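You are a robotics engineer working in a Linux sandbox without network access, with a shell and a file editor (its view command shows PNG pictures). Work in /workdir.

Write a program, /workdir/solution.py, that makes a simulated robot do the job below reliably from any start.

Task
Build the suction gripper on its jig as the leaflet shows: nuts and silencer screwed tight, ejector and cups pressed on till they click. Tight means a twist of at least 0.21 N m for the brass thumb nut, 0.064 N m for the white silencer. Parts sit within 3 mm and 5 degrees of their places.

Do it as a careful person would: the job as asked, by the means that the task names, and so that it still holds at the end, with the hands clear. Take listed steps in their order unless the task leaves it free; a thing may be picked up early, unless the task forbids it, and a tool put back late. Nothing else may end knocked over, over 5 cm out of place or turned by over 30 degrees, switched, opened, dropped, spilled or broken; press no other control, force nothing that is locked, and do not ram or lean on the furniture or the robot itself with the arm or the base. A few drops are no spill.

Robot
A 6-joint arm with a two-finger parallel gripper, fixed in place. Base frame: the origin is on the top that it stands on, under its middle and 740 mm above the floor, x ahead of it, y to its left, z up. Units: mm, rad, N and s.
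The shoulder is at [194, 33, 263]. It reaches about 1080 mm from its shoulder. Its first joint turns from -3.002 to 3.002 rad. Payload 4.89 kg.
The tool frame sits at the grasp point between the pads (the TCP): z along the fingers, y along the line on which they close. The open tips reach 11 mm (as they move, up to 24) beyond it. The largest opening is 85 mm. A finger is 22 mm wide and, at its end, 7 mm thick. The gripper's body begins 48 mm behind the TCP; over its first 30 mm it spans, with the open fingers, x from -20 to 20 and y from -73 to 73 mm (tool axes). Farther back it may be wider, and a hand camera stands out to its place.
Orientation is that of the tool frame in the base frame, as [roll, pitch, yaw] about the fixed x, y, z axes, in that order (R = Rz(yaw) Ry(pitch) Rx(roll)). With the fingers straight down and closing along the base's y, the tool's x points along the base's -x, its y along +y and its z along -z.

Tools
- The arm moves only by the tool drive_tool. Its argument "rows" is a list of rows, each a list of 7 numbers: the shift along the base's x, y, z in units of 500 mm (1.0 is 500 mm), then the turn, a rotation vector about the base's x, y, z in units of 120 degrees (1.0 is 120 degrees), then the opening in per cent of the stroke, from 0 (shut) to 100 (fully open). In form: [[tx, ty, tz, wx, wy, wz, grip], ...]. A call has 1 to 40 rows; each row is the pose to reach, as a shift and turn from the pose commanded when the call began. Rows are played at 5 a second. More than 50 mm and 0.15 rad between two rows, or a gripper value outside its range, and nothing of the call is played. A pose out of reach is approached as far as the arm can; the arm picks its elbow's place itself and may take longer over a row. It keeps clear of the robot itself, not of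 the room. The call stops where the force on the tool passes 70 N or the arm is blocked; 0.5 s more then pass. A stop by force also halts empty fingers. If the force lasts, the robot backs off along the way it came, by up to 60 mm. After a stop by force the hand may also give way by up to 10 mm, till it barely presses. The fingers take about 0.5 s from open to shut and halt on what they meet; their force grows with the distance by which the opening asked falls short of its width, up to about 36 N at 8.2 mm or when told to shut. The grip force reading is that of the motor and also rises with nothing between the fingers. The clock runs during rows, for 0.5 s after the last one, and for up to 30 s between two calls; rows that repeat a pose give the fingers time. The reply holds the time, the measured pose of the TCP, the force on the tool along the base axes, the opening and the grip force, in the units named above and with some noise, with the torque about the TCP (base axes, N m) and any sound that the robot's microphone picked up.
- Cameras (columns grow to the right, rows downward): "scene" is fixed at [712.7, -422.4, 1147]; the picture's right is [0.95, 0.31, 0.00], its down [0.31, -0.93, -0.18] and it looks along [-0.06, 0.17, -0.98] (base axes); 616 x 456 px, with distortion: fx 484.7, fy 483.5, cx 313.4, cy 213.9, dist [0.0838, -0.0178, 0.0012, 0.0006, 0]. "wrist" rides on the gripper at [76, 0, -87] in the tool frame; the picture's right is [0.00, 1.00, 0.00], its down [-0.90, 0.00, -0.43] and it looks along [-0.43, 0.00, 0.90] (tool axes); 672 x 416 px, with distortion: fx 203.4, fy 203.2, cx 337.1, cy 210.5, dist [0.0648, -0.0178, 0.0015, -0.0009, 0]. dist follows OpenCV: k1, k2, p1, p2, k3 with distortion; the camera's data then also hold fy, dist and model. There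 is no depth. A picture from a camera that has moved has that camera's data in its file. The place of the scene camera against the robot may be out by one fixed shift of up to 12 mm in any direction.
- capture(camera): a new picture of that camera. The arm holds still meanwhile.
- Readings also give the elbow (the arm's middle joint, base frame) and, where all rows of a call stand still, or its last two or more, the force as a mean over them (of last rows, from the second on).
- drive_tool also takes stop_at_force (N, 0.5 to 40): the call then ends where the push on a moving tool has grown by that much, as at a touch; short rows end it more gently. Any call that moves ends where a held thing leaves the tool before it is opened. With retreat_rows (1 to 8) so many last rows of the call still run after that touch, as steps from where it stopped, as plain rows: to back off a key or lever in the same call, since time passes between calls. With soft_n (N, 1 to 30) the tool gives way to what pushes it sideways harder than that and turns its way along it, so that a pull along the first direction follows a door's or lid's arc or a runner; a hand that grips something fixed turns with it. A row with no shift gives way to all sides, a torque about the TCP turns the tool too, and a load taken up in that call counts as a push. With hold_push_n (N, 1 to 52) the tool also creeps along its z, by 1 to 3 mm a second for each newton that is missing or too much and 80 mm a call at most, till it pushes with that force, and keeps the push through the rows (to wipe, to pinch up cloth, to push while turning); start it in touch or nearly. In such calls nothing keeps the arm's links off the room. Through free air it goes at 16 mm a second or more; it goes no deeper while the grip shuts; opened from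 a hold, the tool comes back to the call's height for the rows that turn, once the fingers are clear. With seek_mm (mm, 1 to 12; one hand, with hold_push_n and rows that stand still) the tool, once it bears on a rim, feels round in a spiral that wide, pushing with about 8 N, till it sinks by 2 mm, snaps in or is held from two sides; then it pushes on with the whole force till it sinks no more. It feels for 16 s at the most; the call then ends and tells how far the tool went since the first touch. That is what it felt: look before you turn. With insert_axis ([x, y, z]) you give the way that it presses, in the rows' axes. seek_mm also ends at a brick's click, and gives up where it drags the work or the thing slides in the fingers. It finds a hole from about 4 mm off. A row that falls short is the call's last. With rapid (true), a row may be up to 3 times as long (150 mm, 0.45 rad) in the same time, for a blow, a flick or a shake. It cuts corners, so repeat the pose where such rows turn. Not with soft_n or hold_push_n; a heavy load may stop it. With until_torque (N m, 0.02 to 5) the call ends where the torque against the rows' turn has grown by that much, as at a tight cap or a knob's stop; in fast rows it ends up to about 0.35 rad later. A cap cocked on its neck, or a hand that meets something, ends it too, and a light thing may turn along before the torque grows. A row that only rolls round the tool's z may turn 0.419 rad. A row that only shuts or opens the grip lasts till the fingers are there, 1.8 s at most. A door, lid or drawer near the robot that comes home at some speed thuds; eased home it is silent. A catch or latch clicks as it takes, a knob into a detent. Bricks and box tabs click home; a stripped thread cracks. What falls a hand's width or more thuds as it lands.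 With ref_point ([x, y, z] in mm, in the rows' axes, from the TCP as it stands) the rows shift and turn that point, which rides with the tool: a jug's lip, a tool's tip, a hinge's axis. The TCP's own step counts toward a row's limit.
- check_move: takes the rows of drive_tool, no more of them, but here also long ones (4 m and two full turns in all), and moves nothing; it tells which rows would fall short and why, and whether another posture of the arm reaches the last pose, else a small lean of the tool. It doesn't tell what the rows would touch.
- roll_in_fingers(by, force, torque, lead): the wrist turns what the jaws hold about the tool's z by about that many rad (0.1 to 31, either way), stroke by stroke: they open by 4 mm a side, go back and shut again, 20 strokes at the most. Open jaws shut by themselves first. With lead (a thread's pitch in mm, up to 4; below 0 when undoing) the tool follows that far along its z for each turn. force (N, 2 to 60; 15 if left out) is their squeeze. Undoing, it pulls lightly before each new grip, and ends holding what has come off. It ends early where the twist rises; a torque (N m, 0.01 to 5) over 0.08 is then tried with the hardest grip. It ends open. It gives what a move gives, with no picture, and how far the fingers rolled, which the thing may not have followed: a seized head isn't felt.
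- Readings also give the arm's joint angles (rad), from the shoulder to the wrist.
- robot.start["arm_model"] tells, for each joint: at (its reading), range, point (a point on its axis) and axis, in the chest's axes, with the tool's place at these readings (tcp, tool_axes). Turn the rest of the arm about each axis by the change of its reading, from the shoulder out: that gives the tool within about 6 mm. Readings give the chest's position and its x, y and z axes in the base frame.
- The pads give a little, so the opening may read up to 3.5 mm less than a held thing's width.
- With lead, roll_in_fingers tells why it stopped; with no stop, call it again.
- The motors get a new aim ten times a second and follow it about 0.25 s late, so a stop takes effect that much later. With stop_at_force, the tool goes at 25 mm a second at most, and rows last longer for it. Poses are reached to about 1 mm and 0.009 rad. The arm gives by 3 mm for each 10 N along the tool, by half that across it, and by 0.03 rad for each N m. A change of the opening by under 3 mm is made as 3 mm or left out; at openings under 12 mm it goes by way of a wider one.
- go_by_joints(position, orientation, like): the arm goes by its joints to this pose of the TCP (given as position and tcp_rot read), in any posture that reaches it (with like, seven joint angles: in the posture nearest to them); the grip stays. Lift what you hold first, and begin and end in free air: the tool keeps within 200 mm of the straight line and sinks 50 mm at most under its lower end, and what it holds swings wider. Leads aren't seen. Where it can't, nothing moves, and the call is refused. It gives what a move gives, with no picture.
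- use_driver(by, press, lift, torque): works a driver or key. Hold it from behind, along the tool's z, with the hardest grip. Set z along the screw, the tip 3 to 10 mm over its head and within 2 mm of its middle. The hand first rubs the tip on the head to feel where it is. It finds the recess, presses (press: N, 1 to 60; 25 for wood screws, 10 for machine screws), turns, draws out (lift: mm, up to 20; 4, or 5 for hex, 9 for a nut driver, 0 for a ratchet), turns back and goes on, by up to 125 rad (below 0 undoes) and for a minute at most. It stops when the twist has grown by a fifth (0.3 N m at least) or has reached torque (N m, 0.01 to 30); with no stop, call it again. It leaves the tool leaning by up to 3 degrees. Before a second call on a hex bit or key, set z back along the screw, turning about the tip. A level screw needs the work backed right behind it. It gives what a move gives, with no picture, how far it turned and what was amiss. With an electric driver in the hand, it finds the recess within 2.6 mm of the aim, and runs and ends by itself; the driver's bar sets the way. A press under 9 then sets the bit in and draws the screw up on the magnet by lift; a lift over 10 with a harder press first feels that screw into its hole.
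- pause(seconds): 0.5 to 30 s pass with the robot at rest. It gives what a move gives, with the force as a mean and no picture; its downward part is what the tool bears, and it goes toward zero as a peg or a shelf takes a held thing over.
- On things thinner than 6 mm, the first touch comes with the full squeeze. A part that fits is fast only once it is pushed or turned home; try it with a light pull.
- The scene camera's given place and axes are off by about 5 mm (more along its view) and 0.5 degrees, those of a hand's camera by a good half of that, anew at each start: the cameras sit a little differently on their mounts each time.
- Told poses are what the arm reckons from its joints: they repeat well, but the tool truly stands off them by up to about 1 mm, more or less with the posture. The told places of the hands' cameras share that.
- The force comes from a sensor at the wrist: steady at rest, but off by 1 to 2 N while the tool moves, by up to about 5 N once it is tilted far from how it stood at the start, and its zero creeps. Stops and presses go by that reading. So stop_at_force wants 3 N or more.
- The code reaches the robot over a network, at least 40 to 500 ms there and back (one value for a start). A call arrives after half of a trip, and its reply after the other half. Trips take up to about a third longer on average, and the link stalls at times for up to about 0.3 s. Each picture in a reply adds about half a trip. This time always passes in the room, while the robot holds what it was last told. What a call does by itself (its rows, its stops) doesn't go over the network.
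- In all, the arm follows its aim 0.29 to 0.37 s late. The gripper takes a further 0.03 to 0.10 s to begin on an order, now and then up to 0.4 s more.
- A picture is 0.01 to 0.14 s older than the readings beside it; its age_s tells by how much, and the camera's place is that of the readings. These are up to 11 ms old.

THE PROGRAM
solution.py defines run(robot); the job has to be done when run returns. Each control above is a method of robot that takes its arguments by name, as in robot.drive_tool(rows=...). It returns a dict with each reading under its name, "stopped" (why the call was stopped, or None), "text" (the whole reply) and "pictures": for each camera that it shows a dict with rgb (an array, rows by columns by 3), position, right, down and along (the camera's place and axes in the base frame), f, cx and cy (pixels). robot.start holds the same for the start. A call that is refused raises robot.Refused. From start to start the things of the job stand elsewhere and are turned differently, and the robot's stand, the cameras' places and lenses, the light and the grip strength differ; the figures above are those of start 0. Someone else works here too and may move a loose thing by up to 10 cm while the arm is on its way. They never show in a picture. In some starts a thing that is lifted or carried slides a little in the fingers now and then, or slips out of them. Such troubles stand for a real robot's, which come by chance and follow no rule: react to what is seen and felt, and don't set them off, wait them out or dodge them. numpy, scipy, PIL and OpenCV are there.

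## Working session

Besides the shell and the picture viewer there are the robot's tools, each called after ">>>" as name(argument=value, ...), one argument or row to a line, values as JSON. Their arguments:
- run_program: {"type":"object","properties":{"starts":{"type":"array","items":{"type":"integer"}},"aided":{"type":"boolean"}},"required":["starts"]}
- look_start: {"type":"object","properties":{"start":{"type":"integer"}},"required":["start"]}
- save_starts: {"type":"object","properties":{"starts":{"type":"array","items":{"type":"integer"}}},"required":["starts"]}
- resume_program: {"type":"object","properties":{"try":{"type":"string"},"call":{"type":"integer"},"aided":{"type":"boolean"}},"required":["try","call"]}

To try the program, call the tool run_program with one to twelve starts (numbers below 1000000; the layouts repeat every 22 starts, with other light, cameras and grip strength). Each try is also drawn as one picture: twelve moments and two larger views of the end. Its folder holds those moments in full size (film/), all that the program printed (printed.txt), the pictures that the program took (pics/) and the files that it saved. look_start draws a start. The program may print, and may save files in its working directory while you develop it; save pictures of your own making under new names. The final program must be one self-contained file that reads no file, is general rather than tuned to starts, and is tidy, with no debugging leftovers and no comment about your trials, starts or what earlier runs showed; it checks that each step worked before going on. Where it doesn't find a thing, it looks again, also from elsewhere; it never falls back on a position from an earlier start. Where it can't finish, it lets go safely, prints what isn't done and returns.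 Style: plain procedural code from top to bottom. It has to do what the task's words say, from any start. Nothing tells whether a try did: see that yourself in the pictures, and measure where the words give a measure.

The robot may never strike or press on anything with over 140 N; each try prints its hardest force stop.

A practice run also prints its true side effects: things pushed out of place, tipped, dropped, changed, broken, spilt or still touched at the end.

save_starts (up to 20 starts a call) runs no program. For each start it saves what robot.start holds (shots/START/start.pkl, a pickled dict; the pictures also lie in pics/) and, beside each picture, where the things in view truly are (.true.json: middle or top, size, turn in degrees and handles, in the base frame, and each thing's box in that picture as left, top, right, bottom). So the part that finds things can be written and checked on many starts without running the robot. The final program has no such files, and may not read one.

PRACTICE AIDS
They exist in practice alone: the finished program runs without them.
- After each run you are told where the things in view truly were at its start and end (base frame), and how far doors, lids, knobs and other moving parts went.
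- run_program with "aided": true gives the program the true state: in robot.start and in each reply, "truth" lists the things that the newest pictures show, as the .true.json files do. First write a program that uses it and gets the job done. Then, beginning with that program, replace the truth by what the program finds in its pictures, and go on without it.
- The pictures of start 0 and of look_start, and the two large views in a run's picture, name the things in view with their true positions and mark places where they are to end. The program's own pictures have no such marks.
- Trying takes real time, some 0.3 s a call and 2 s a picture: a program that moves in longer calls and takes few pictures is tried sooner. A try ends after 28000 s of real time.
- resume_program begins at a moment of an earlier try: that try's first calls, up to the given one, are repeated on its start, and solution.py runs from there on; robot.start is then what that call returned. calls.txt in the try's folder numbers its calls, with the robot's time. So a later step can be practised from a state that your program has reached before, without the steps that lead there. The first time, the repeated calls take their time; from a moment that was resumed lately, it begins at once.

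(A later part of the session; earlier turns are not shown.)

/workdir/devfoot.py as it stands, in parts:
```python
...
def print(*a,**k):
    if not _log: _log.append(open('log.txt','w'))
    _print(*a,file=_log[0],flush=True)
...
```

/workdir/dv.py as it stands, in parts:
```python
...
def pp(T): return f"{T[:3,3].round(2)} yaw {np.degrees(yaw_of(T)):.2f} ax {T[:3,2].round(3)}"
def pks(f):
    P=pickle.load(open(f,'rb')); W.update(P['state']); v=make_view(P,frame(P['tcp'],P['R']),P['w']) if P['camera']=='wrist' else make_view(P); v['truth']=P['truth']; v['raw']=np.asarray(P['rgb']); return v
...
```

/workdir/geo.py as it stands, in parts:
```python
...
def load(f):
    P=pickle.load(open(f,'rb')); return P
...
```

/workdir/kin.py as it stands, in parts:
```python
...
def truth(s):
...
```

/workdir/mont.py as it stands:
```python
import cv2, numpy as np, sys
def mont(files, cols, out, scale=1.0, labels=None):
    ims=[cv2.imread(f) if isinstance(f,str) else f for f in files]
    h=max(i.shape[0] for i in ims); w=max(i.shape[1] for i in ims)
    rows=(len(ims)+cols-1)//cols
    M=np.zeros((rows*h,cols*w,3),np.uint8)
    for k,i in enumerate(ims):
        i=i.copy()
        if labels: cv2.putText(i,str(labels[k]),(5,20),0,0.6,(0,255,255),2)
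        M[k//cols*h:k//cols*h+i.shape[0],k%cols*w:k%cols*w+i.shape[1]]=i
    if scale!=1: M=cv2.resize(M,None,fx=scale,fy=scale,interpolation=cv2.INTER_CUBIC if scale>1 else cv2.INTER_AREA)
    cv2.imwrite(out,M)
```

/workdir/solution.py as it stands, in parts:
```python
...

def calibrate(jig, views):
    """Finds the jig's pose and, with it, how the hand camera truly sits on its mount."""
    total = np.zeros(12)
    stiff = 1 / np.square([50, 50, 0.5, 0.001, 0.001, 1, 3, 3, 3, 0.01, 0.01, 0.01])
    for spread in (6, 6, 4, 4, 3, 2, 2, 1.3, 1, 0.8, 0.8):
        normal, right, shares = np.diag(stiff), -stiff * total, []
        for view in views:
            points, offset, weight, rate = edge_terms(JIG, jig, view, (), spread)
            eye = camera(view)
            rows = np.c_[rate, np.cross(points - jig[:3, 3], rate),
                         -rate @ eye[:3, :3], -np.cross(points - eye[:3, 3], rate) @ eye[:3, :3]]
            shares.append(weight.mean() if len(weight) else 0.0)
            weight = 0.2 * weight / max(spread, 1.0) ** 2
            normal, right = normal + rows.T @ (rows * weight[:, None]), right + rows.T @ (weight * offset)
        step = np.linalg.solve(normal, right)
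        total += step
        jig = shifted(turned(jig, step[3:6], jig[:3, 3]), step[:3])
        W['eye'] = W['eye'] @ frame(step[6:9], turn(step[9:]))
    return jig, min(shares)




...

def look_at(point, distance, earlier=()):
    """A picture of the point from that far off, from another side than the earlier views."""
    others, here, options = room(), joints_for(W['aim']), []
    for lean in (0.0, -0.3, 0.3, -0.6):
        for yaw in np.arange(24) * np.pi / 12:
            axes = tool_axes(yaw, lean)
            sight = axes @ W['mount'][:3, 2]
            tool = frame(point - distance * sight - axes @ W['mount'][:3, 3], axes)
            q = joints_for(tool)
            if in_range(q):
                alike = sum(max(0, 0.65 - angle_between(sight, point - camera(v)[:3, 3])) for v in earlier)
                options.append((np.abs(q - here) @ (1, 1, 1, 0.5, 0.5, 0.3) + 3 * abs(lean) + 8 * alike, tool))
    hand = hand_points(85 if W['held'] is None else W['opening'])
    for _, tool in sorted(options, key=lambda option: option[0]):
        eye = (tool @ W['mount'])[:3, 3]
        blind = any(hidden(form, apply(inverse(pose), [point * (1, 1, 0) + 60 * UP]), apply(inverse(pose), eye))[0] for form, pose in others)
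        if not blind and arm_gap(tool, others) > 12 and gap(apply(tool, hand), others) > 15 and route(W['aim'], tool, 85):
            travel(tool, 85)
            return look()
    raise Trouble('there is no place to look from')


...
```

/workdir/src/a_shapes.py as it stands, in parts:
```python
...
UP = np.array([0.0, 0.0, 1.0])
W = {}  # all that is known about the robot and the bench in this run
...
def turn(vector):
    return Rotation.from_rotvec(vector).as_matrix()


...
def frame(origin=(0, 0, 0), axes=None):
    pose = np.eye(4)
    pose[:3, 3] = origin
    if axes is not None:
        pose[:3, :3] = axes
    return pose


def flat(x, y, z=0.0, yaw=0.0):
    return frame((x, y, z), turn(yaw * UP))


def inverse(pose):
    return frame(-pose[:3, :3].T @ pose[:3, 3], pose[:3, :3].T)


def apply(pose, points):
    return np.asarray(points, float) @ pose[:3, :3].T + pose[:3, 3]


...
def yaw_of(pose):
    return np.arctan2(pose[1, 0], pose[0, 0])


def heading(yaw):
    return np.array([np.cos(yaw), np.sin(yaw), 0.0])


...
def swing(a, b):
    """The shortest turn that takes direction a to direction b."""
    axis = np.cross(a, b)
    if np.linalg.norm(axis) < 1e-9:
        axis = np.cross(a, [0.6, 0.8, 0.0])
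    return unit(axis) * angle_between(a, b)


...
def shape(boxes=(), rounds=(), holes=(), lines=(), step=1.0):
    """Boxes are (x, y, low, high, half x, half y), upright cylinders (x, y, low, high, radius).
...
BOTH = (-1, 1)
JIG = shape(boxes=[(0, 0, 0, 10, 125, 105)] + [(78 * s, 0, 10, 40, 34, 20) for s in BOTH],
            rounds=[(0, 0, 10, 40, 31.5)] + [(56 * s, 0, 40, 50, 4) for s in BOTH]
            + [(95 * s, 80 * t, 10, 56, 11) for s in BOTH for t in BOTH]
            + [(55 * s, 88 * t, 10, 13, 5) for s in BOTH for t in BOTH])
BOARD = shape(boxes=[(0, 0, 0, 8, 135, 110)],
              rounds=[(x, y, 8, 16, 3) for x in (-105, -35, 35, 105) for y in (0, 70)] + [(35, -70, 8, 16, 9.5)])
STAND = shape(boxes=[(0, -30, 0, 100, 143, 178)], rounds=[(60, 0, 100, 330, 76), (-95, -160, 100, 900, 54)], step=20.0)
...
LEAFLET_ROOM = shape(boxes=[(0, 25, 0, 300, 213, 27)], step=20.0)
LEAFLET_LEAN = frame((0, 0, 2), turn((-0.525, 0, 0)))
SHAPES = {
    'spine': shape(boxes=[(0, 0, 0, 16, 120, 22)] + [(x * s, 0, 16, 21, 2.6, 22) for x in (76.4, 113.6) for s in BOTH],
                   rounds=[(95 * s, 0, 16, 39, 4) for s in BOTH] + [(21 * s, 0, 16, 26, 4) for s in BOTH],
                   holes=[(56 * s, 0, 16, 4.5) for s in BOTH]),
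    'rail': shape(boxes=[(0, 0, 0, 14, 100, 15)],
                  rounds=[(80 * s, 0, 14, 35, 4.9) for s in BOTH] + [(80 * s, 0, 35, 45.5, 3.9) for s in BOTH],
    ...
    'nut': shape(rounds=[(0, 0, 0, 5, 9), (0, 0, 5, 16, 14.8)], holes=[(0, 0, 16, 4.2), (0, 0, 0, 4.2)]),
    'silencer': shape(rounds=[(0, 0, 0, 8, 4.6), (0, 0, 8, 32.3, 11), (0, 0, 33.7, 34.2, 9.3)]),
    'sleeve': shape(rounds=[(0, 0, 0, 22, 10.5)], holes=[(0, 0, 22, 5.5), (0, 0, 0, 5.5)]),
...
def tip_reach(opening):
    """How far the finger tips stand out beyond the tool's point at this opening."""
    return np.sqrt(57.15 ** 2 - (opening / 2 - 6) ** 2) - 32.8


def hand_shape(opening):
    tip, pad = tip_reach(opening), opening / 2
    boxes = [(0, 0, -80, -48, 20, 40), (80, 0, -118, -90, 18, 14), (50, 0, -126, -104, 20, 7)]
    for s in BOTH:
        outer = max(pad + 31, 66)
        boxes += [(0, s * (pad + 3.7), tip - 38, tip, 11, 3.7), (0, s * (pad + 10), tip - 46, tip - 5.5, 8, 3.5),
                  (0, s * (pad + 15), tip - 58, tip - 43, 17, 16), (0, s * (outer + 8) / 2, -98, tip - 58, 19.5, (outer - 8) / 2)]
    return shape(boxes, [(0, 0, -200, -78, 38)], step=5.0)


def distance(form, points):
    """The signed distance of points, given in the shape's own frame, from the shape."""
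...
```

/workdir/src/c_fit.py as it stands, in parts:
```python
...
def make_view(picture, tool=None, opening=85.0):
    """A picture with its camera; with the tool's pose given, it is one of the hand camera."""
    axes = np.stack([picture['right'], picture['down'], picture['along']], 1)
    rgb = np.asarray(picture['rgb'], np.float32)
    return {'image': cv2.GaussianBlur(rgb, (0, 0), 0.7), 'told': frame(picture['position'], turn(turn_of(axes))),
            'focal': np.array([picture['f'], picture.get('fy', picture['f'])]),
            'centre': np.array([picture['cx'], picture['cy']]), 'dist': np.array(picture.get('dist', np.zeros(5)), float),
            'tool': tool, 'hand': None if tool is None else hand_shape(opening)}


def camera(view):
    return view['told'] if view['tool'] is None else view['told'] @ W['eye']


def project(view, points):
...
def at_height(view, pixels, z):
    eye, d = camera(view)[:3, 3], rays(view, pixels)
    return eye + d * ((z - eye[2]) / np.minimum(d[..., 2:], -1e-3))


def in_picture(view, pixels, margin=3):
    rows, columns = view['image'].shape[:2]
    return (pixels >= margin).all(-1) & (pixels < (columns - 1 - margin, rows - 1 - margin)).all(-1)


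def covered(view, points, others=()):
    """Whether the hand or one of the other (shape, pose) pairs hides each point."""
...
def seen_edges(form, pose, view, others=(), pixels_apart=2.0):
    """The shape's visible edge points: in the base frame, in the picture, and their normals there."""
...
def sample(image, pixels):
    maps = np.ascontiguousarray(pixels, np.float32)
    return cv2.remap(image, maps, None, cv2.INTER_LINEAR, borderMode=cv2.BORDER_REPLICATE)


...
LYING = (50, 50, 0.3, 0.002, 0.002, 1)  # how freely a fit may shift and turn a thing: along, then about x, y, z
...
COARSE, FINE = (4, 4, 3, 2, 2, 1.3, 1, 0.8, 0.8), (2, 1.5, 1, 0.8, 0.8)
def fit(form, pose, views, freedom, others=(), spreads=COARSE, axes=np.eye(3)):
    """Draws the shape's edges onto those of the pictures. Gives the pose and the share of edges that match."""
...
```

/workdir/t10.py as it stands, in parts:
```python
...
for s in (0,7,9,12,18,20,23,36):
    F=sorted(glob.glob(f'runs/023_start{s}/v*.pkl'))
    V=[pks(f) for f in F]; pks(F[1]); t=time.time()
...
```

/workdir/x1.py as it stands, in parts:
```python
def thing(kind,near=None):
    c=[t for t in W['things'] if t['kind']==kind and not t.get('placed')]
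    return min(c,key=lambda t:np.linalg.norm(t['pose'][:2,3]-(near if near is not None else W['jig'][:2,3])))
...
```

```bash
cd /workdir; python3 - <<'E'
s=open('src/a_shapes.py').read()
s=s.replace('''def hand_shape(opening):
    tip, pad = tip_reach(opening), opening / 2
    boxes = [(0, 0, -80, -48, 20, 40), (80, 0, -118, -90, 18, 14), (50, 0, -126, -104, 20, 7)]
''','''def hand_shape(opening, with_camera=True):
    tip, pad = tip_reach(opening), opening / 2
    boxes = [(0, 0, -80, -48, 20, 40)] + with_camera * [(80, 0, -118, -90, 18, 14), (50, 0, -126, -104, 20, 7)]
''')
open('src/a_shapes.py','w').write(s)
s=open('src/c_fit.py').read()
s=s.replace("hand_shape(opening)}","hand_shape(opening, False)}")
open('src/c_fit.py','w').write(s)
E
cat >> dv.py <<'E'
import kin
def true_things(s):
    out=[]
    for t in kin.truth(s%22):
        k=t['name'].split()[-1]; c=np.array(t['centre'],float); yaw=np.radians(t['yaw'])
        if k not in SHAPES: continue
        if t['tilt']<5: pose=flat(c[0],c[1],t['foot_top_z'][0],yaw+(np.pi/2 if k=='rail' else 0))
        else: pose=frame(c,turn(swing(UP,heading(yaw+np.pi))*t['tilt']/90))@frame(-SHAPES[k]['middle'])
        out.append({'kind':k,'pose':pose,'tilt':t['tilt'],'c':c})
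    return out
def true_leaflet(s):
    L=[t for t in kin.truth(s%22) if t['name']=='leaflet']
    return flat(*L[0]['centre'][:2],0,np.radians(L[0]['yaw']))@flat(0,-96) if L else None
E
cat > t11.py <<'E'
from dv import *
D=pickle.load(open('cal.pkl','rb')); S={}
ZR={'spine':(0,16),'rail':(0,14),'silencer':(8,35)}
def hullmask(v,P):
    u=project(v,P); m=np.zeros(v['image'].shape[:2],np.uint8)
    if (u>-50).all(): cv2.fillConvexPoly(m,cv2.convexHull(np.round(u*8).astype(np.int32)),1,8,3)
    return m
for s in D:
    F=sorted(glob.glob(f'runs/023_start{s}/v*.pkl')); V=[pks(f) for f in F]; j,W['eye']=D[s]; T=true_things(s)
    b,sh=None,0
    for dy in range(-80,0,10):
      for dx in (295,310):
        p,q=fit(BOARD,j@flat(dx,dy),[V[0],V[7],V[8]],LYING)
        if q>sh: b,sh=p,q
    D[s]=(j,W['eye'],b); print(s,pp(inverse(j)@b),sh)
    Q=apply(j,[(x,y,0) for x in range(-140,141,10) for y in (-150,-135,-120,120,135,150)])
    white=np.median(np.concatenate([np.log(sample(v['image'],project(v,Q)[None])[0]+10)[in_picture(v,project(v,Q))&~covered(v,Q)] for v in V[1:4]]),0)
    fx=[(JIG,j),(BOARD,b),(STAND,np.eye(4))]; L=true_leaflet(s)
    if L is not None: fx.append((LEAFLET_ROOM,L@LEAFLET_LEAN))
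    th=[(SHAPES[t['kind']],t['pose']) for t in T]
    for v in V:
        tone=np.log(v['image']+10)-white
        for t in T:
            if t['tilt']>5 and t['kind']!='silencer': continue
            if np.linalg.norm(camera(v)[:3,3]-t['c'])>450: continue
            P=SHAPES[t['kind']]['points']; lo,hi=ZR.get(t['kind'],(-1,99)); P=apply(t['pose'],P[(P[:,2]>=lo)&(P[:,2]<=hi)])
            if covered(v,P[::10],fx+[o for o in th if o[1] is not t['pose']]).any() or not in_picture(v,project(v,P)).all(): continue
            m=cv2.erode(hullmask(v,P),np.ones((3,3)))>0
            if m.sum()>10: c=tone[m]; S.setdefault(t['kind'],[]).append(c[np.random.randint(len(c),size=60)])
        for name,P in (('table',apply(j,np.random.uniform((-400,-220,0),(600,150,0),(1500,3)))),('plate',apply(j,np.random.uniform((-120,-100,10),(120,100,10),(200,3)))),('block',apply(j,np.random.uniform((-110,-18,40),(110,18,40),(100,3)))),('wood',apply(b,np.random.uniform((-130,-105,8),(130,105,8),(200,3))))):
            u=project(v,P); k=in_picture(v,u)&~covered(v,P+UP,fx+th)&(np.linalg.norm(camera(v)[:3,3]-P,axis=1)<600)
            if k.sum(): S.setdefault(name,[]).append(sample(tone,u[k][None])[0])
pickle.dump(D,open('cal2.pkl','wb')); S={k:np.concatenate(v) for k,v in S.items()}; pickle.dump(S,open('tones.pkl','wb'))
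ims=[]
for k,c in S.items():
    lum=c.mean(1); a=c[:,0]-c[:,2]; g=c[:,1]-(c[:,0]+c[:,2])/2
    print(k,len(c),'lum',np.percentile(lum,[3,20,50,80,97]),'r-b',np.percentile(a,[3,20,50,80,97]),'g',np.percentile(g,[3,20,50,80,97]))
    for X,Y in ((a,lum),(a,g*3)):
        im=np.full((250,250,3),255,np.uint8); im[125]=200; im[:,125]=200; i=np.random.randint(len(c),size=4000)
        im[np.clip(125-Y[i]*60,0,249).astype(int),np.clip(125+X[i]*60,0,249).astype(int)]=(np.exp(c[i]+np.log([200,190,160]))).clip(0,200)[:,::-1]*0.8
        cv2.putText(im,k,(5,15),0,0.5,(0,0,0)); ims.append(im)
mont(ims,6,'v/a.png')
E
python3 t11.py
```

```text
0 [305.48 -38.49  -0.22] yaw -0.09 ax [ 0. -0.  1.] 0.5009490776765413
7 [305.06 -41.47  -0.38] yaw -0.00 ax [-0.  0.  1.] 0.5528954210049193
9 [305.08 -40.72  -0.58] yaw 0.00 ax [-0. -0.  1.] 0.5792242939400626
12 [309.8  -30.87  -0.64] yaw 1.16 ax [-0.  0.  1.] 0.5583792733756047
18 [305.24 -41.23  -0.6 ] yaw 0.01 ax [-0. -0.  1.] 0.5982723532469948
20 [310.87 -31.05  -0.46] yaw -0.70 ax [0. 0. 1.] 0.5956782545541494
23 [304.78 -40.89  -0.69] yaw -0.03 ax [ 0. -0.  1.] 0.5973411518123349
36 [304.95 -40.94  -0.51] yaw -0.00 ax [-0. -0.  1.] 0.5142701946872444
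table 34376 lum [-0.39 -0.1   0.03  0.12  0.2 ] r-b [-0.07 -0.01  0.    0.02  0.07] g [-0.02 -0.    0.    0.01  0.02]
plate 7624 lum [-0.83 -0.52 -0.37 -0.25 -0.11] r-b [-0.63 -0.57 -0.52 -0.46 -0.35] g [-0.06 -0.05 -0.05 -0.04 -0.03]
block 4995 lum [-1.56 -0.7  -0.5  -0.24  0.07] r-b [-0.51 -0.26 -0.23 -0.22 -0.18] g [-0.07 -0.06 -0.06 -0.05 -0.04]
sleeve 6660 lum [-1.46 -0.87 -0.53 -0.1   0.04] r-b [0.42 0.73 1.03 1.4  1.78] g [0.15 0.31 0.42 0.56 0.72]
cup 5700 lum [-1.2  -0.63 -0.45 -0.32 -0.19] r-b [-1.49 -1.35 -1.23 -1.1  -0.66] g [-0.22 -0.2  -0.19 -0.16 -0.13]
wood 8928 lum [-0.42 -0.24 -0.13 -0.04  0.06] r-b [0.29 0.33 0.36 0.38 0.42] g [0.01 0.02 0.03 0.04 0.05]
nut 3240 lum [-1.34 -0.8  -0.44 -0.06  0.25] r-b [0.12 0.59 0.9  1.03 1.35] g [0.04 0.19 0.27 0.32 0.4 ]
silencer 1560 lum [-0.54 -0.13  0.19  0.32  0.42] r-b [-0.21 -0.15 -0.12 -0.05  0.03] g [-0.04 -0.03 -0.02 -0.01  0.01]
spine 840 lum [-0.71 -0.35  0.01  0.24  0.41] r-b [-0.23 -0.19 -0.17 -0.1   0.03] g [-0.07 -0.06 -0.05 -0.03 -0.  ]
rail 2280 lum [-1.76 -1.08 -0.72 -0.47 -0.27] r-b [-0.24 -0.21 -0.19 -0.11  0.04] g [-0.06 -0.05 -0.04 -0.03  0.01]
ejector 840 lum [-1.23 -0.82 -0.39 -0.17 -0.07] r-b [-0.03  0.49  0.66  0.8   1.02] g [-0.35 -0.32 -0.29 -0.23 -0.03]
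```

View /workdir/v/a.png

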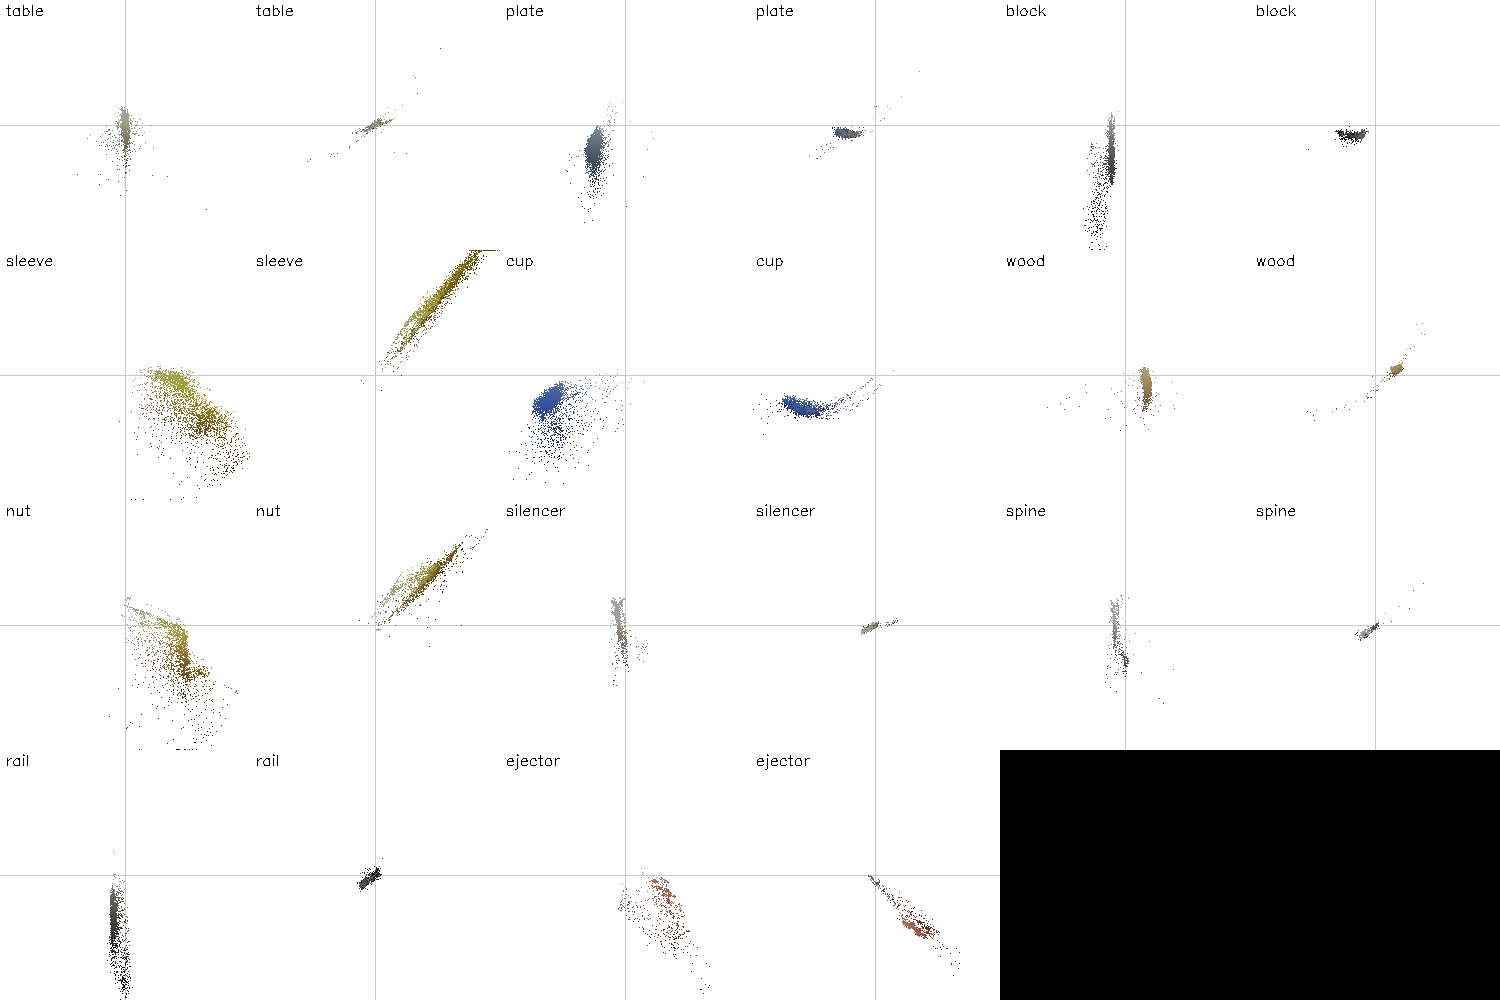

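```bash
cd /workdir; python3 - <<'E'
s=open('src/d_find.py').read()
look=s[s.index('def look_at'):s.index('def calibrate')]
open('/tmp/look_at.txt','w').write(look)
E
cat > src/d_find.py <<'E'
# ---------------------------------------------------------------- colours

def ramp(values, none, full):
    return np.clip((values - none) / (full - none), 0, 1)


def layers(view):
    """Per pixel: lightness and warmth against the bench's tone, and how well the colour suits each thing."""
    if view.get('tone') is not W['tone']:
        red, green, blue = np.moveaxis(np.log(view['image'] + 10) - W['tone'], 2, 0).astype(np.float32)
        light, warm, yellow = (red + green + blue) / 3, red - blue, green - (red + blue) / 2
        grey = ramp(warm, -0.04, -0.11) * ramp(warm, -0.42, -0.32)
        gold = ramp(yellow, 0.07, 0.14)
        view['tone'], view['layers'] = W['tone'], {
            'light': light, 'warm': warm, 'nut': gold, 'sleeve': gold, 'cup': ramp(warm, -0.65, -0.9),
            'bench': ramp(abs(warm), 0.1, 0.06) * ramp(abs(yellow), 0.05, 0.03) * ramp(light, -0.8, -0.55),
            'board': ramp(warm, 0.15, 0.28) * ramp(abs(yellow - 0.03), 0.1, 0.06),
            'ejector': ramp(yellow, -0.05, -0.14) * ramp(warm, 0.05, 0.25),
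            'rail': np.maximum(grey * ramp(light, -0.1, -0.35), ramp(light, -0.75, -1.05) * ramp(abs(warm), 0.45, 0.3)),
            'spine': grey * ramp(light, -0.8, -0.45), 'silencer': grey * ramp(light, -0.45, -0.1)}
    return view['layers']


def note_bench_tone(views):
    ring = apply(W['jig'], [(x, y * s, 0) for x in range(-140, 141, 10) for y in (120, 135, 150) for s in BOTH])
    tones = [sample(v['image'], project(v, ring)[None])[0][in_picture(v, project(v, ring)) & ~covered(v, ring)] for v in views]
    W['tone'] = np.log(np.median(np.concatenate(tones), 0) + 10)


def clear_sight(view, others):
    """1 for the pixels that show the bench, 0 where the hand or one of these stands in the way."""
    rows, columns = view['image'].shape[:2]
    pixels = np.stack(np.meshgrid(np.arange(1.5, columns, 4), np.arange(1.5, rows, 4)), -1)
    blind = covered(view, at_height(view, pixels.reshape(-1, 2), 11.0), others).reshape(pixels.shape[:2])
    return cv2.erode(cv2.resize(1 - np.float32(blind), (columns, rows)).round(), np.ones((5, 5)))


# ---------------------------------------------------------------- finding the jig, the board and the leaflet

def top_marks(form, values, step):
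    """Points on the shape's top and on the bench around it, each with the value that goes with its height."""
    x, y = [np.arange(step / 2 - reach, reach, step) for reach in step * np.ceil((form['half'][:2] + 20) / step)]
    points = np.stack(np.broadcast_arrays(x[:, None], y, 0.0), -1).reshape(-1, 3)
    expected = np.zeros(len(points))
    for height, value in values:
        inside = distance(form, points * (1, 1, 0) + (height - 0.5) * UP) < 0
        points[inside, 2], expected[inside] = height, value
    return points, expected


def jig_marks(step):
    return (*top_marks(JIG, ((10, -0.52), (40, -0.23), (56, -0.15)), step), 'warm')


def leaflet_marks():
    """Points on the lowest row of the leaflet's pictures and on the bench before it, with their lightness."""
    x, z = [a.ravel() for a in np.meshgrid(np.arange(-204.0, 205, 12), np.arange(-30.0, 100, 12))]
    dark = (z > 17) & (z < 84) & (abs(x - 99) < 40) | (np.hypot((x + 100) / 40, (z - 46) / 24) < 1)
    return np.where(z[:, None] > 0, apply(LEAFLET_LEAN, np.c_[x, 0 * x, z]), np.c_[x, z, 0 * x]), np.where(dark, -1.0, 0.1 * (z > 0)), 'light'


def likeness(view, marks, places, blur):
    """How well the picture correlates with the marks (points, values, layer) at each place (x, y, yaw)."""
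    points, expected, layer = marks
    image, scores = cv2.GaussianBlur(layers(view)[layer], (0, 0), blur), []
    sight = cv2.GaussianBlur(clear_sight(view, ()), (0, 0), blur) ** 4
    for chunk in np.array_split(places, 1 + len(places) // 500):
        spun = (points[:, 0] + 1j * points[:, 1]) * np.exp(1j * chunk[:, 2:]) + chunk[:, :1] + 1j * chunk[:, 1:2]
        pixels = project(view, np.stack(np.broadcast_arrays(spun.real, spun.imag, points[:, 2]), -1))
        seen = in_picture(view, pixels) * sample(sight, pixels) + 1e-6
        a, b = [c - (seen * c).sum(1, keepdims=True) / seen.sum(1, keepdims=True) for c in (sample(image, pixels), expected)]
        spread = ((seen * a * a).mean(1) + 0.1 * expected.var()) * expected.var()
        scores.append((seen * a * b).mean(1) / np.sqrt(spread))
    return np.concatenate(scores)


def search(views, marks, around, reach, step):
    """The best pose for the marks and its score, within reach (x, y, yaw) of a pose, coarse to fine."""
    best, score = around, 0.0
    for _ in range(3):
        grid = np.stack(np.meshgrid(*[np.arange(-r, r + s / 2, s) for r, s in zip(reach, step)]), -1).reshape(-1, 3)
        places = np.c_[apply(best, grid * (1, 1, 0))[:, :2], yaw_of(best) + grid[:, 2]]
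        blurs = [max(0.4 * step[0], 4.0) * v['focal'][0] / np.linalg.norm(camera(v)[:3, 3] - best[:3, 3]) for v in views]
        scores = np.array([likeness(v, marks, places, blur) for v, blur in zip(views, blurs)])
        pick = np.argmax((np.maximum(scores, 0) ** 2).sum(0))
        best, score = flat(places[pick, 0], places[pick, 1], 0, places[pick, 2]), scores[:, pick].max()
        reach, step = np.multiply(step, 4 / 3), np.divide(step, 3)
    return best, score


def find_jig(views):
    return search(views, jig_marks(26), flat(550, 0), (550, 800, np.pi / 2), (25, 25, 0.3))


def find_board(views):
    """The board lies beside one short side of the jig."""
    marks = (*top_marks(BOARD, ((8, 1.0),), 20), 'board')
    return max((search(views, marks, W['jig'] @ flat(0, 0, 0, yaw) @ flat(340, 0), (100, 160, 0.3), (20, 20, 0.15))
                for yaw in (0, np.pi)), key=lambda found: found[1])


def find_leaflet(views):
    """The leaflet stands behind one long side of the jig and faces it."""
    return max((search(views, leaflet_marks(), W['jig'] @ flat(0, 0, 0, yaw) @ flat(0, 220), (240, 105, 0.3), (15, 15, 0.1))
                for yaw in (0, np.pi)), key=lambda found: found[1])


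def calibrate(views):
    """Finds the jig's pose and, with it, how the hand camera truly sits on its mount. Says whether all agrees."""
    jig, sightings, shares = W['jig'], [], []
    for view in views:
        pose, _ = search([view], jig_marks(10), jig, (32, 32, 0.12), (8, 8, 0.06))
        pose, share = fit(JIG, pose, [view], (10, 10, 10, 0.03, 0.03, 0.1), spreads=(6, 5) + COARSE + FINE)
        points, pixels, _ = seen_edges(JIG, pose, view, pixels_apart=8)
        sightings.append((view, apply(inverse(pose), points), pixels))
        shares.append(share)

    def misfit(x):
        W['jig'], W['eye'] = jig @ flat(x[0], x[1], 0, x[2] / 100), frame(x[3:6], turn(x[6:] / 100))
        return np.concatenate([(project(v, apply(W['jig'], p)) - u).ravel() for v, p, u in sightings] + [x[3:6] / 3, x[6:]])

    rest = misfit(least_squares(misfit, np.zeros(9), loss='soft_l1').x)
    return min(shares) > 0.4 and np.abs(rest).mean() < 0.6
E
cat > t7.py <<'E'
from dv import *
f=lambda p:f"({p[0,3]:.0f},{p[1,3]:.0f},{np.degrees(yaw_of(p)):.0f})"
for s in range(40):
    st=pickle.load(open(f'shots/{s}/start.pkl','rb')); v=make_view(st['pictures']['scene']); W['tone']=np.zeros(3)
    t=time.time(); W['jig'],a=find_jig([v]); j=W['jig']; note_bench_tone([v]); b,c=find_board([v]); l,d=find_leaflet([v])
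    T=true_leaflet(s)
    print(s,f(j),'%.2f'%a,f(inverse(j)@b),'%.2f'%c,'%.2f'%d,f(inverse(T)@l) if T is not None else '',end=' | ' if s%2==0 else '\n')
D=pickle.load(open('cal2.pkl','rb'))
for s in D:
    F=sorted(glob.glob(f'runs/023_start{s}/v*.pkl')); V=[pks(x) for x in F]; pks(F[0]); W['eye']=np.eye(4); W['tone']=np.zeros(3)
    j,a=find_jig(V[:1]); W['jig']=j; note_bench_tone(V[:1]); b,c=find_board(V[:1]); l,d=find_leaflet(V[:1]); ok=calibrate(V[1:4])
    print(s,f(inverse(D[s][0])@j),'%.2f'%a,f(inverse(D[s][2])@b),'%.2f'%c,f(inverse(true_leaflet(s))@l),'%.2f'%d,ok,f(inverse(D[s][0])@W['jig']))
E
python3 t7.py
```

```text
0 (603,-103,-2) 0.91 (307,-29,2) 0.79 0.81 (8,4,1) | 1 (493,-367,4) 0.72 (293,-51,-2) 0.82 0.82 (-7,-4,1)
2 (651,-11,4) 0.84 (304,-66,-5) 0.82 0.83 (8,-8,0) | 3 (498,-241,-4) 0.79 (309,-15,4) 0.80 0.72 (4,19,1)
4 (556,-309,4) 0.79 (309,-94,-6) 0.75 0.84 (10,-3,2) | 5 (548,-61,-0) 0.86 (304,-33,-2) 0.83 0.80 (-2,-5,2)
6 (546,113,44) 0.76 (318,-42,-2) 0.73 0.82 (23,5,-0) | 7 (607,-137,-0) 0.86 (311,-31,-1) 0.74 0.62 (18,71,-28)
8 (500,-250,-0) 0.89 (305,-90,-7) 0.77 0.81 (0,11,1) | 9 (497,-350,-0) 0.65 (309,-47,-0) 0.74 0.82 (-2,4,2)
10 (595,-45,-0) 0.90 (329,-36,-4) 0.79 0.80 (0,12,0) | 11 (508,-356,-6) 0.76 (309,-10,6) 0.80 0.82 (13,-2,1)
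12 (451,-314,-0) 0.85 (309,-36,-0) 0.74 0.80 (3,-11,1) | 13 (639,-102,-0) 0.82 (311,-40,-1) 0.79 0.82 (-3,8,1)
14 (508,-373,5) 0.78 (293,-69,-6) 0.81 0.83 (4,-19,1) | 15 (344,419,46) 0.84 (307,-47,-1) 0.80 0.55 (-180,-73,-1)
16 (459,-290,2) 0.84 (302,-56,-5) 0.82 0.83 (10,19,-0) | 17 (547,-156,2) 0.81 (302,-51,-1) 0.82 0.83 (-0,-0,0)
18 (534,-42,-0) 0.76 (304,-31,-0) 0.78 0.53 (-138,49,3) | 19 (619,169,42) 0.76 (300,-16,4) 0.83 0.83 
20 (524,33,46) 0.72 (316,-44,0) 0.74 0.83 (2,5,2) | 21 (606,47,-0) 0.86 (318,-29,1) 0.79 0.70 (11,8,0)
22 (597,-106,-2) 0.90 (302,-29,3) 0.79 0.80 (1,2,0) | 23 (488,-360,5) 0.75 (299,-64,-5) 0.81 0.83 (-12,3,2)
24 (637,-11,-2) 0.87 (311,-33,2) 0.84 0.81 (-3,-8,1) | 25 (500,-275,-2) 0.77 (305,-22,3) 0.82 0.84 (2,-15,1)
26 (541,-308,2) 0.75 (313,-76,-0) 0.75 0.70 (3,10,-2) | 27 (563,-62,-2) 0.90 (307,-24,1) 0.87 0.83 (16,-2,1)
28 (542,106,44) 0.69 (318,-42,-0) 0.72 0.74 (12,-2,2) | 29 (605,-156,-2) 0.86 (309,-29,2) 0.77 0.83 (10,0,0)
30 (494,-258,-0) 0.89 (308,-90,-7) 0.78 0.83 (-1,-1,2) | 31 (495,-363,-0) 0.75 (304,-38,-0) 0.80 0.83 (-2,-9,1)
32 (608,-53,-0) 0.88 (324,-27,-1) 0.79 0.82 (7,5,1) | 33 (495,-366,-6) 0.75 (308,-14,6) 0.80 0.82 (0,-14,0)
34 (452,-303,-0) 0.81 (309,-42,3) 0.72 0.81 (2,0,2) | 35 (656,-120,-2) 0.84 (311,-26,2) 0.81 0.83 (16,-10,1)
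36 (509,-369,5) 0.78 (295,-69,-6) 0.80 0.83 (5,-17,1) | 37 (358,417,46) 0.86 (307,-42,0) 0.79 0.80 (4,2,1)
38 (458,-312,-0) 0.82 (302,-40,-1) 0.84 0.83 (9,-4,-0) | 39 (536,-151,-0) 0.80 (302,-42,-0) 0.85 0.84 (-11,3,0)
0 (1,-2,-2) 0.88 (-6,9,-1) 0.64 (4,-4,0) 0.78 True (0,-0,-0)
7 (-5,-7,-0) 0.83 (-6,1,2) 0.65 (-4,-11,0) 0.77 True (-0,0,0)
9 (-7,8,-0) 0.76 (-5,5,-0) 0.62 (5,-7,5) 0.69 True (0,0,0)
12 (-0,-1,-2) 0.81 (1,8,-1) 0.78 (4,0,0) 0.79 False (-0,-0,2)
18 (-0,13,-0) 0.78 (3,7,1) 0.73 (8,7,2) 0.69 True (-0,-0,0)
20 (4,0,-1) 0.70 (8,-7,-4) 0.68 (9,-3,1) 0.84 True (-0,-0,0)
23 (-4,-1,-0) 0.75 (-10,-13,2) 0.65 (-2,-7,0) 0.83 True (0,-0,-0)
36 (1,-4,-4) 0.75 (8,4,5) 0.70 (2,-5,1) 0.61 False (-5,-1,-3)
```

```bash
cd /workdir; python3 - <<'E'
s=open('src/d_find.py').read()
s=s.replace("'light': light, 'warm': warm,","'light': light, 'jig': ramp(warm, -0.05, -0.45) * ramp(warm, -1.0, -0.75),")
s=s.replace("((10, -0.52), (40, -0.23), (56, -0.15)), step), 'warm')","((10, 1.0), (40, 0.45), (56, 0.25)), step), 'jig')")
open('src/d_find.py','w').write(s)
s=open('t7.py').read()
s=s.replace("v=make_view(st['pictures']['scene']); W['tone']=np.zeros(3)","v=make_view(st['pictures']['scene']); W['tone']=np.log(np.median(v['image'],(0,1))+10)")
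s=s.replace("W['eye']=np.eye(4); W['tone']=np.zeros(3)","W['eye']=np.eye(4); note_bench_tone(V[:1])")
open('t7.py','w').write(s)
E
python3 t7.py
```

```text
0 (603,-103,-0) 0.91 (304,-38,-0) 0.79 0.81 (7,6,1) | 1 (488,-358,-0) 0.79 (302,-40,2) 0.82 0.82 (-8,-5,0)
2 (653,-17,-0) 0.89 (307,-40,-1) 0.82 0.83 (9,-8,0) | 3 (501,-242,-0) 0.82 (304,-36,-0) 0.80 0.72 (5,20,1)
4 (555,-312,2) 0.85 (313,-80,-5) 0.75 0.84 (10,-2,2) | 5 (549,-61,-0) 0.87 (304,-33,-2) 0.83 0.80 (-3,-4,2)
6 (546,117,46) 0.88 (314,-56,-4) 0.73 0.83 (23,5,-0) | 7 (607,-137,-0) 0.87 (311,-31,-1) 0.74 0.62 (18,71,-28)
8 (500,-247,-0) 0.89 (306,-92,-8) 0.77 0.81 (2,11,2) | 9 (495,-352,-0) 0.75 (311,-44,-0) 0.74 0.82 (-3,5,2)
10 (594,-47,-0) 0.90 (331,-33,-4) 0.79 0.81 (-0,11,0) | 11 (510,-359,-0) 0.87 (304,-38,-0) 0.80 0.81 (12,-2,1)
12 (445,-317,-0) 0.91 (313,-33,1) 0.74 0.80 (3,-10,1) | 13 (642,-99,-0) 0.87 (309,-42,-0) 0.79 0.82 (-4,9,1)
14 (500,-375,-0) 0.87 (307,-36,1) 0.81 0.83 (3,-19,0) | 15 (344,419,44) 0.86 (307,-36,-0) 0.80 0.55 (-182,-73,-1)
16 (453,-290,-0) 0.87 (311,-47,-3) 0.82 0.83 (11,18,-0) | 17 (544,-158,-0) 0.92 (307,-40,1) 0.82 0.83 (-1,-0,0)
18 (531,-42,-0) 0.88 (307,-33,-1) 0.78 0.53 (-139,50,3) | 19 (623,173,46) 0.85 (293,-36,0) 0.83 0.83 
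20 (524,37,44) 0.71 (313,-38,2) 0.74 0.83 (2,6,2) | 21 (606,47,-0) 0.87 (318,-29,1) 0.79 0.70 (11,8,0)
22 (597,-106,-0) 0.90 (302,-38,1) 0.79 0.80 (1,1,0) | 23 (486,-353,-0) 0.84 (307,-40,1) 0.81 0.83 (-12,2,2)
24 (642,-13,-0) 0.91 (307,-40,-0) 0.83 0.81 (-4,-7,0) | 25 (500,-272,-0) 0.83 (304,-36,1) 0.82 0.84 (2,-16,1)
26 (547,-306,-0) 0.81 (311,-67,2) 0.75 0.71 (2,10,-1) | 27 (563,-61,-0) 0.92 (304,-38,-0) 0.87 0.83 (16,-2,1)
28 (538,107,46) 0.85 (318,-55,-3) 0.72 0.74 (12,-3,2) | 29 (605,-156,-0) 0.88 (307,-40,-0) 0.77 0.83 (10,0,0)
30 (494,-258,-0) 0.89 (308,-90,-7) 0.78 0.83 (-1,-1,2) | 31 (495,-363,-0) 0.89 (304,-38,-0) 0.80 0.83 (-2,-9,1)
32 (611,-53,-0) 0.88 (322,-27,-0) 0.79 0.82 (6,5,1) | 33 (495,-369,-0) 0.87 (307,-42,-0) 0.80 0.82 (-0,-14,0)
34 (447,-306,2) 0.89 (313,-49,1) 0.72 0.81 (3,1,2) | 35 (659,-117,-0) 0.88 (307,-40,-0) 0.81 0.83 (16,-10,1)
36 (503,-372,-0) 0.88 (307,-38,-0) 0.79 0.83 (6,-16,1) | 37 (356,419,46) 0.87 (304,-49,0) 0.78 0.80 (3,3,0)
38 (458,-312,-0) 0.85 (302,-40,-1) 0.84 0.83 (9,-4,-0) | 39 (536,-153,-0) 0.88 (302,-40,-0) 0.85 0.84 (-9,3,0)
0 (-2,-2,0) 0.89 (-5,10,-1) 0.64 (4,-3,-0) 0.78 True (0,0,0)
7 (-5,-10,-0) 0.86 (-6,3,2) 0.65 (-2,-10,0) 0.77 True (0,-0,-0)
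9 (-1,5,-0) 0.86 (-6,6,-0) 0.63 (4,-5,3) 0.69 True (0,0,0)
12 (-1,-4,-0) 0.88 (1,7,-2) 0.78 (3,-1,0) 0.79 False (-0,-1,1)
18 (5,12,-0) 0.89 (4,6,1) 0.73 (7,8,1) 0.70 True (0,-0,0)
20 (6,2,-1) 0.84 (8,-5,-4) 0.67 (10,-3,1) 0.84 True (-0,0,-0)
23 (-8,-4,-0) 0.84 (-8,-13,3) 0.65 (-2,-7,0) 0.83 True (-0,0,-0)
36 (3,-4,-0) 0.84 (8,5,5) 0.70 (2,-5,1) 0.61 True (0,-0,-0)
```

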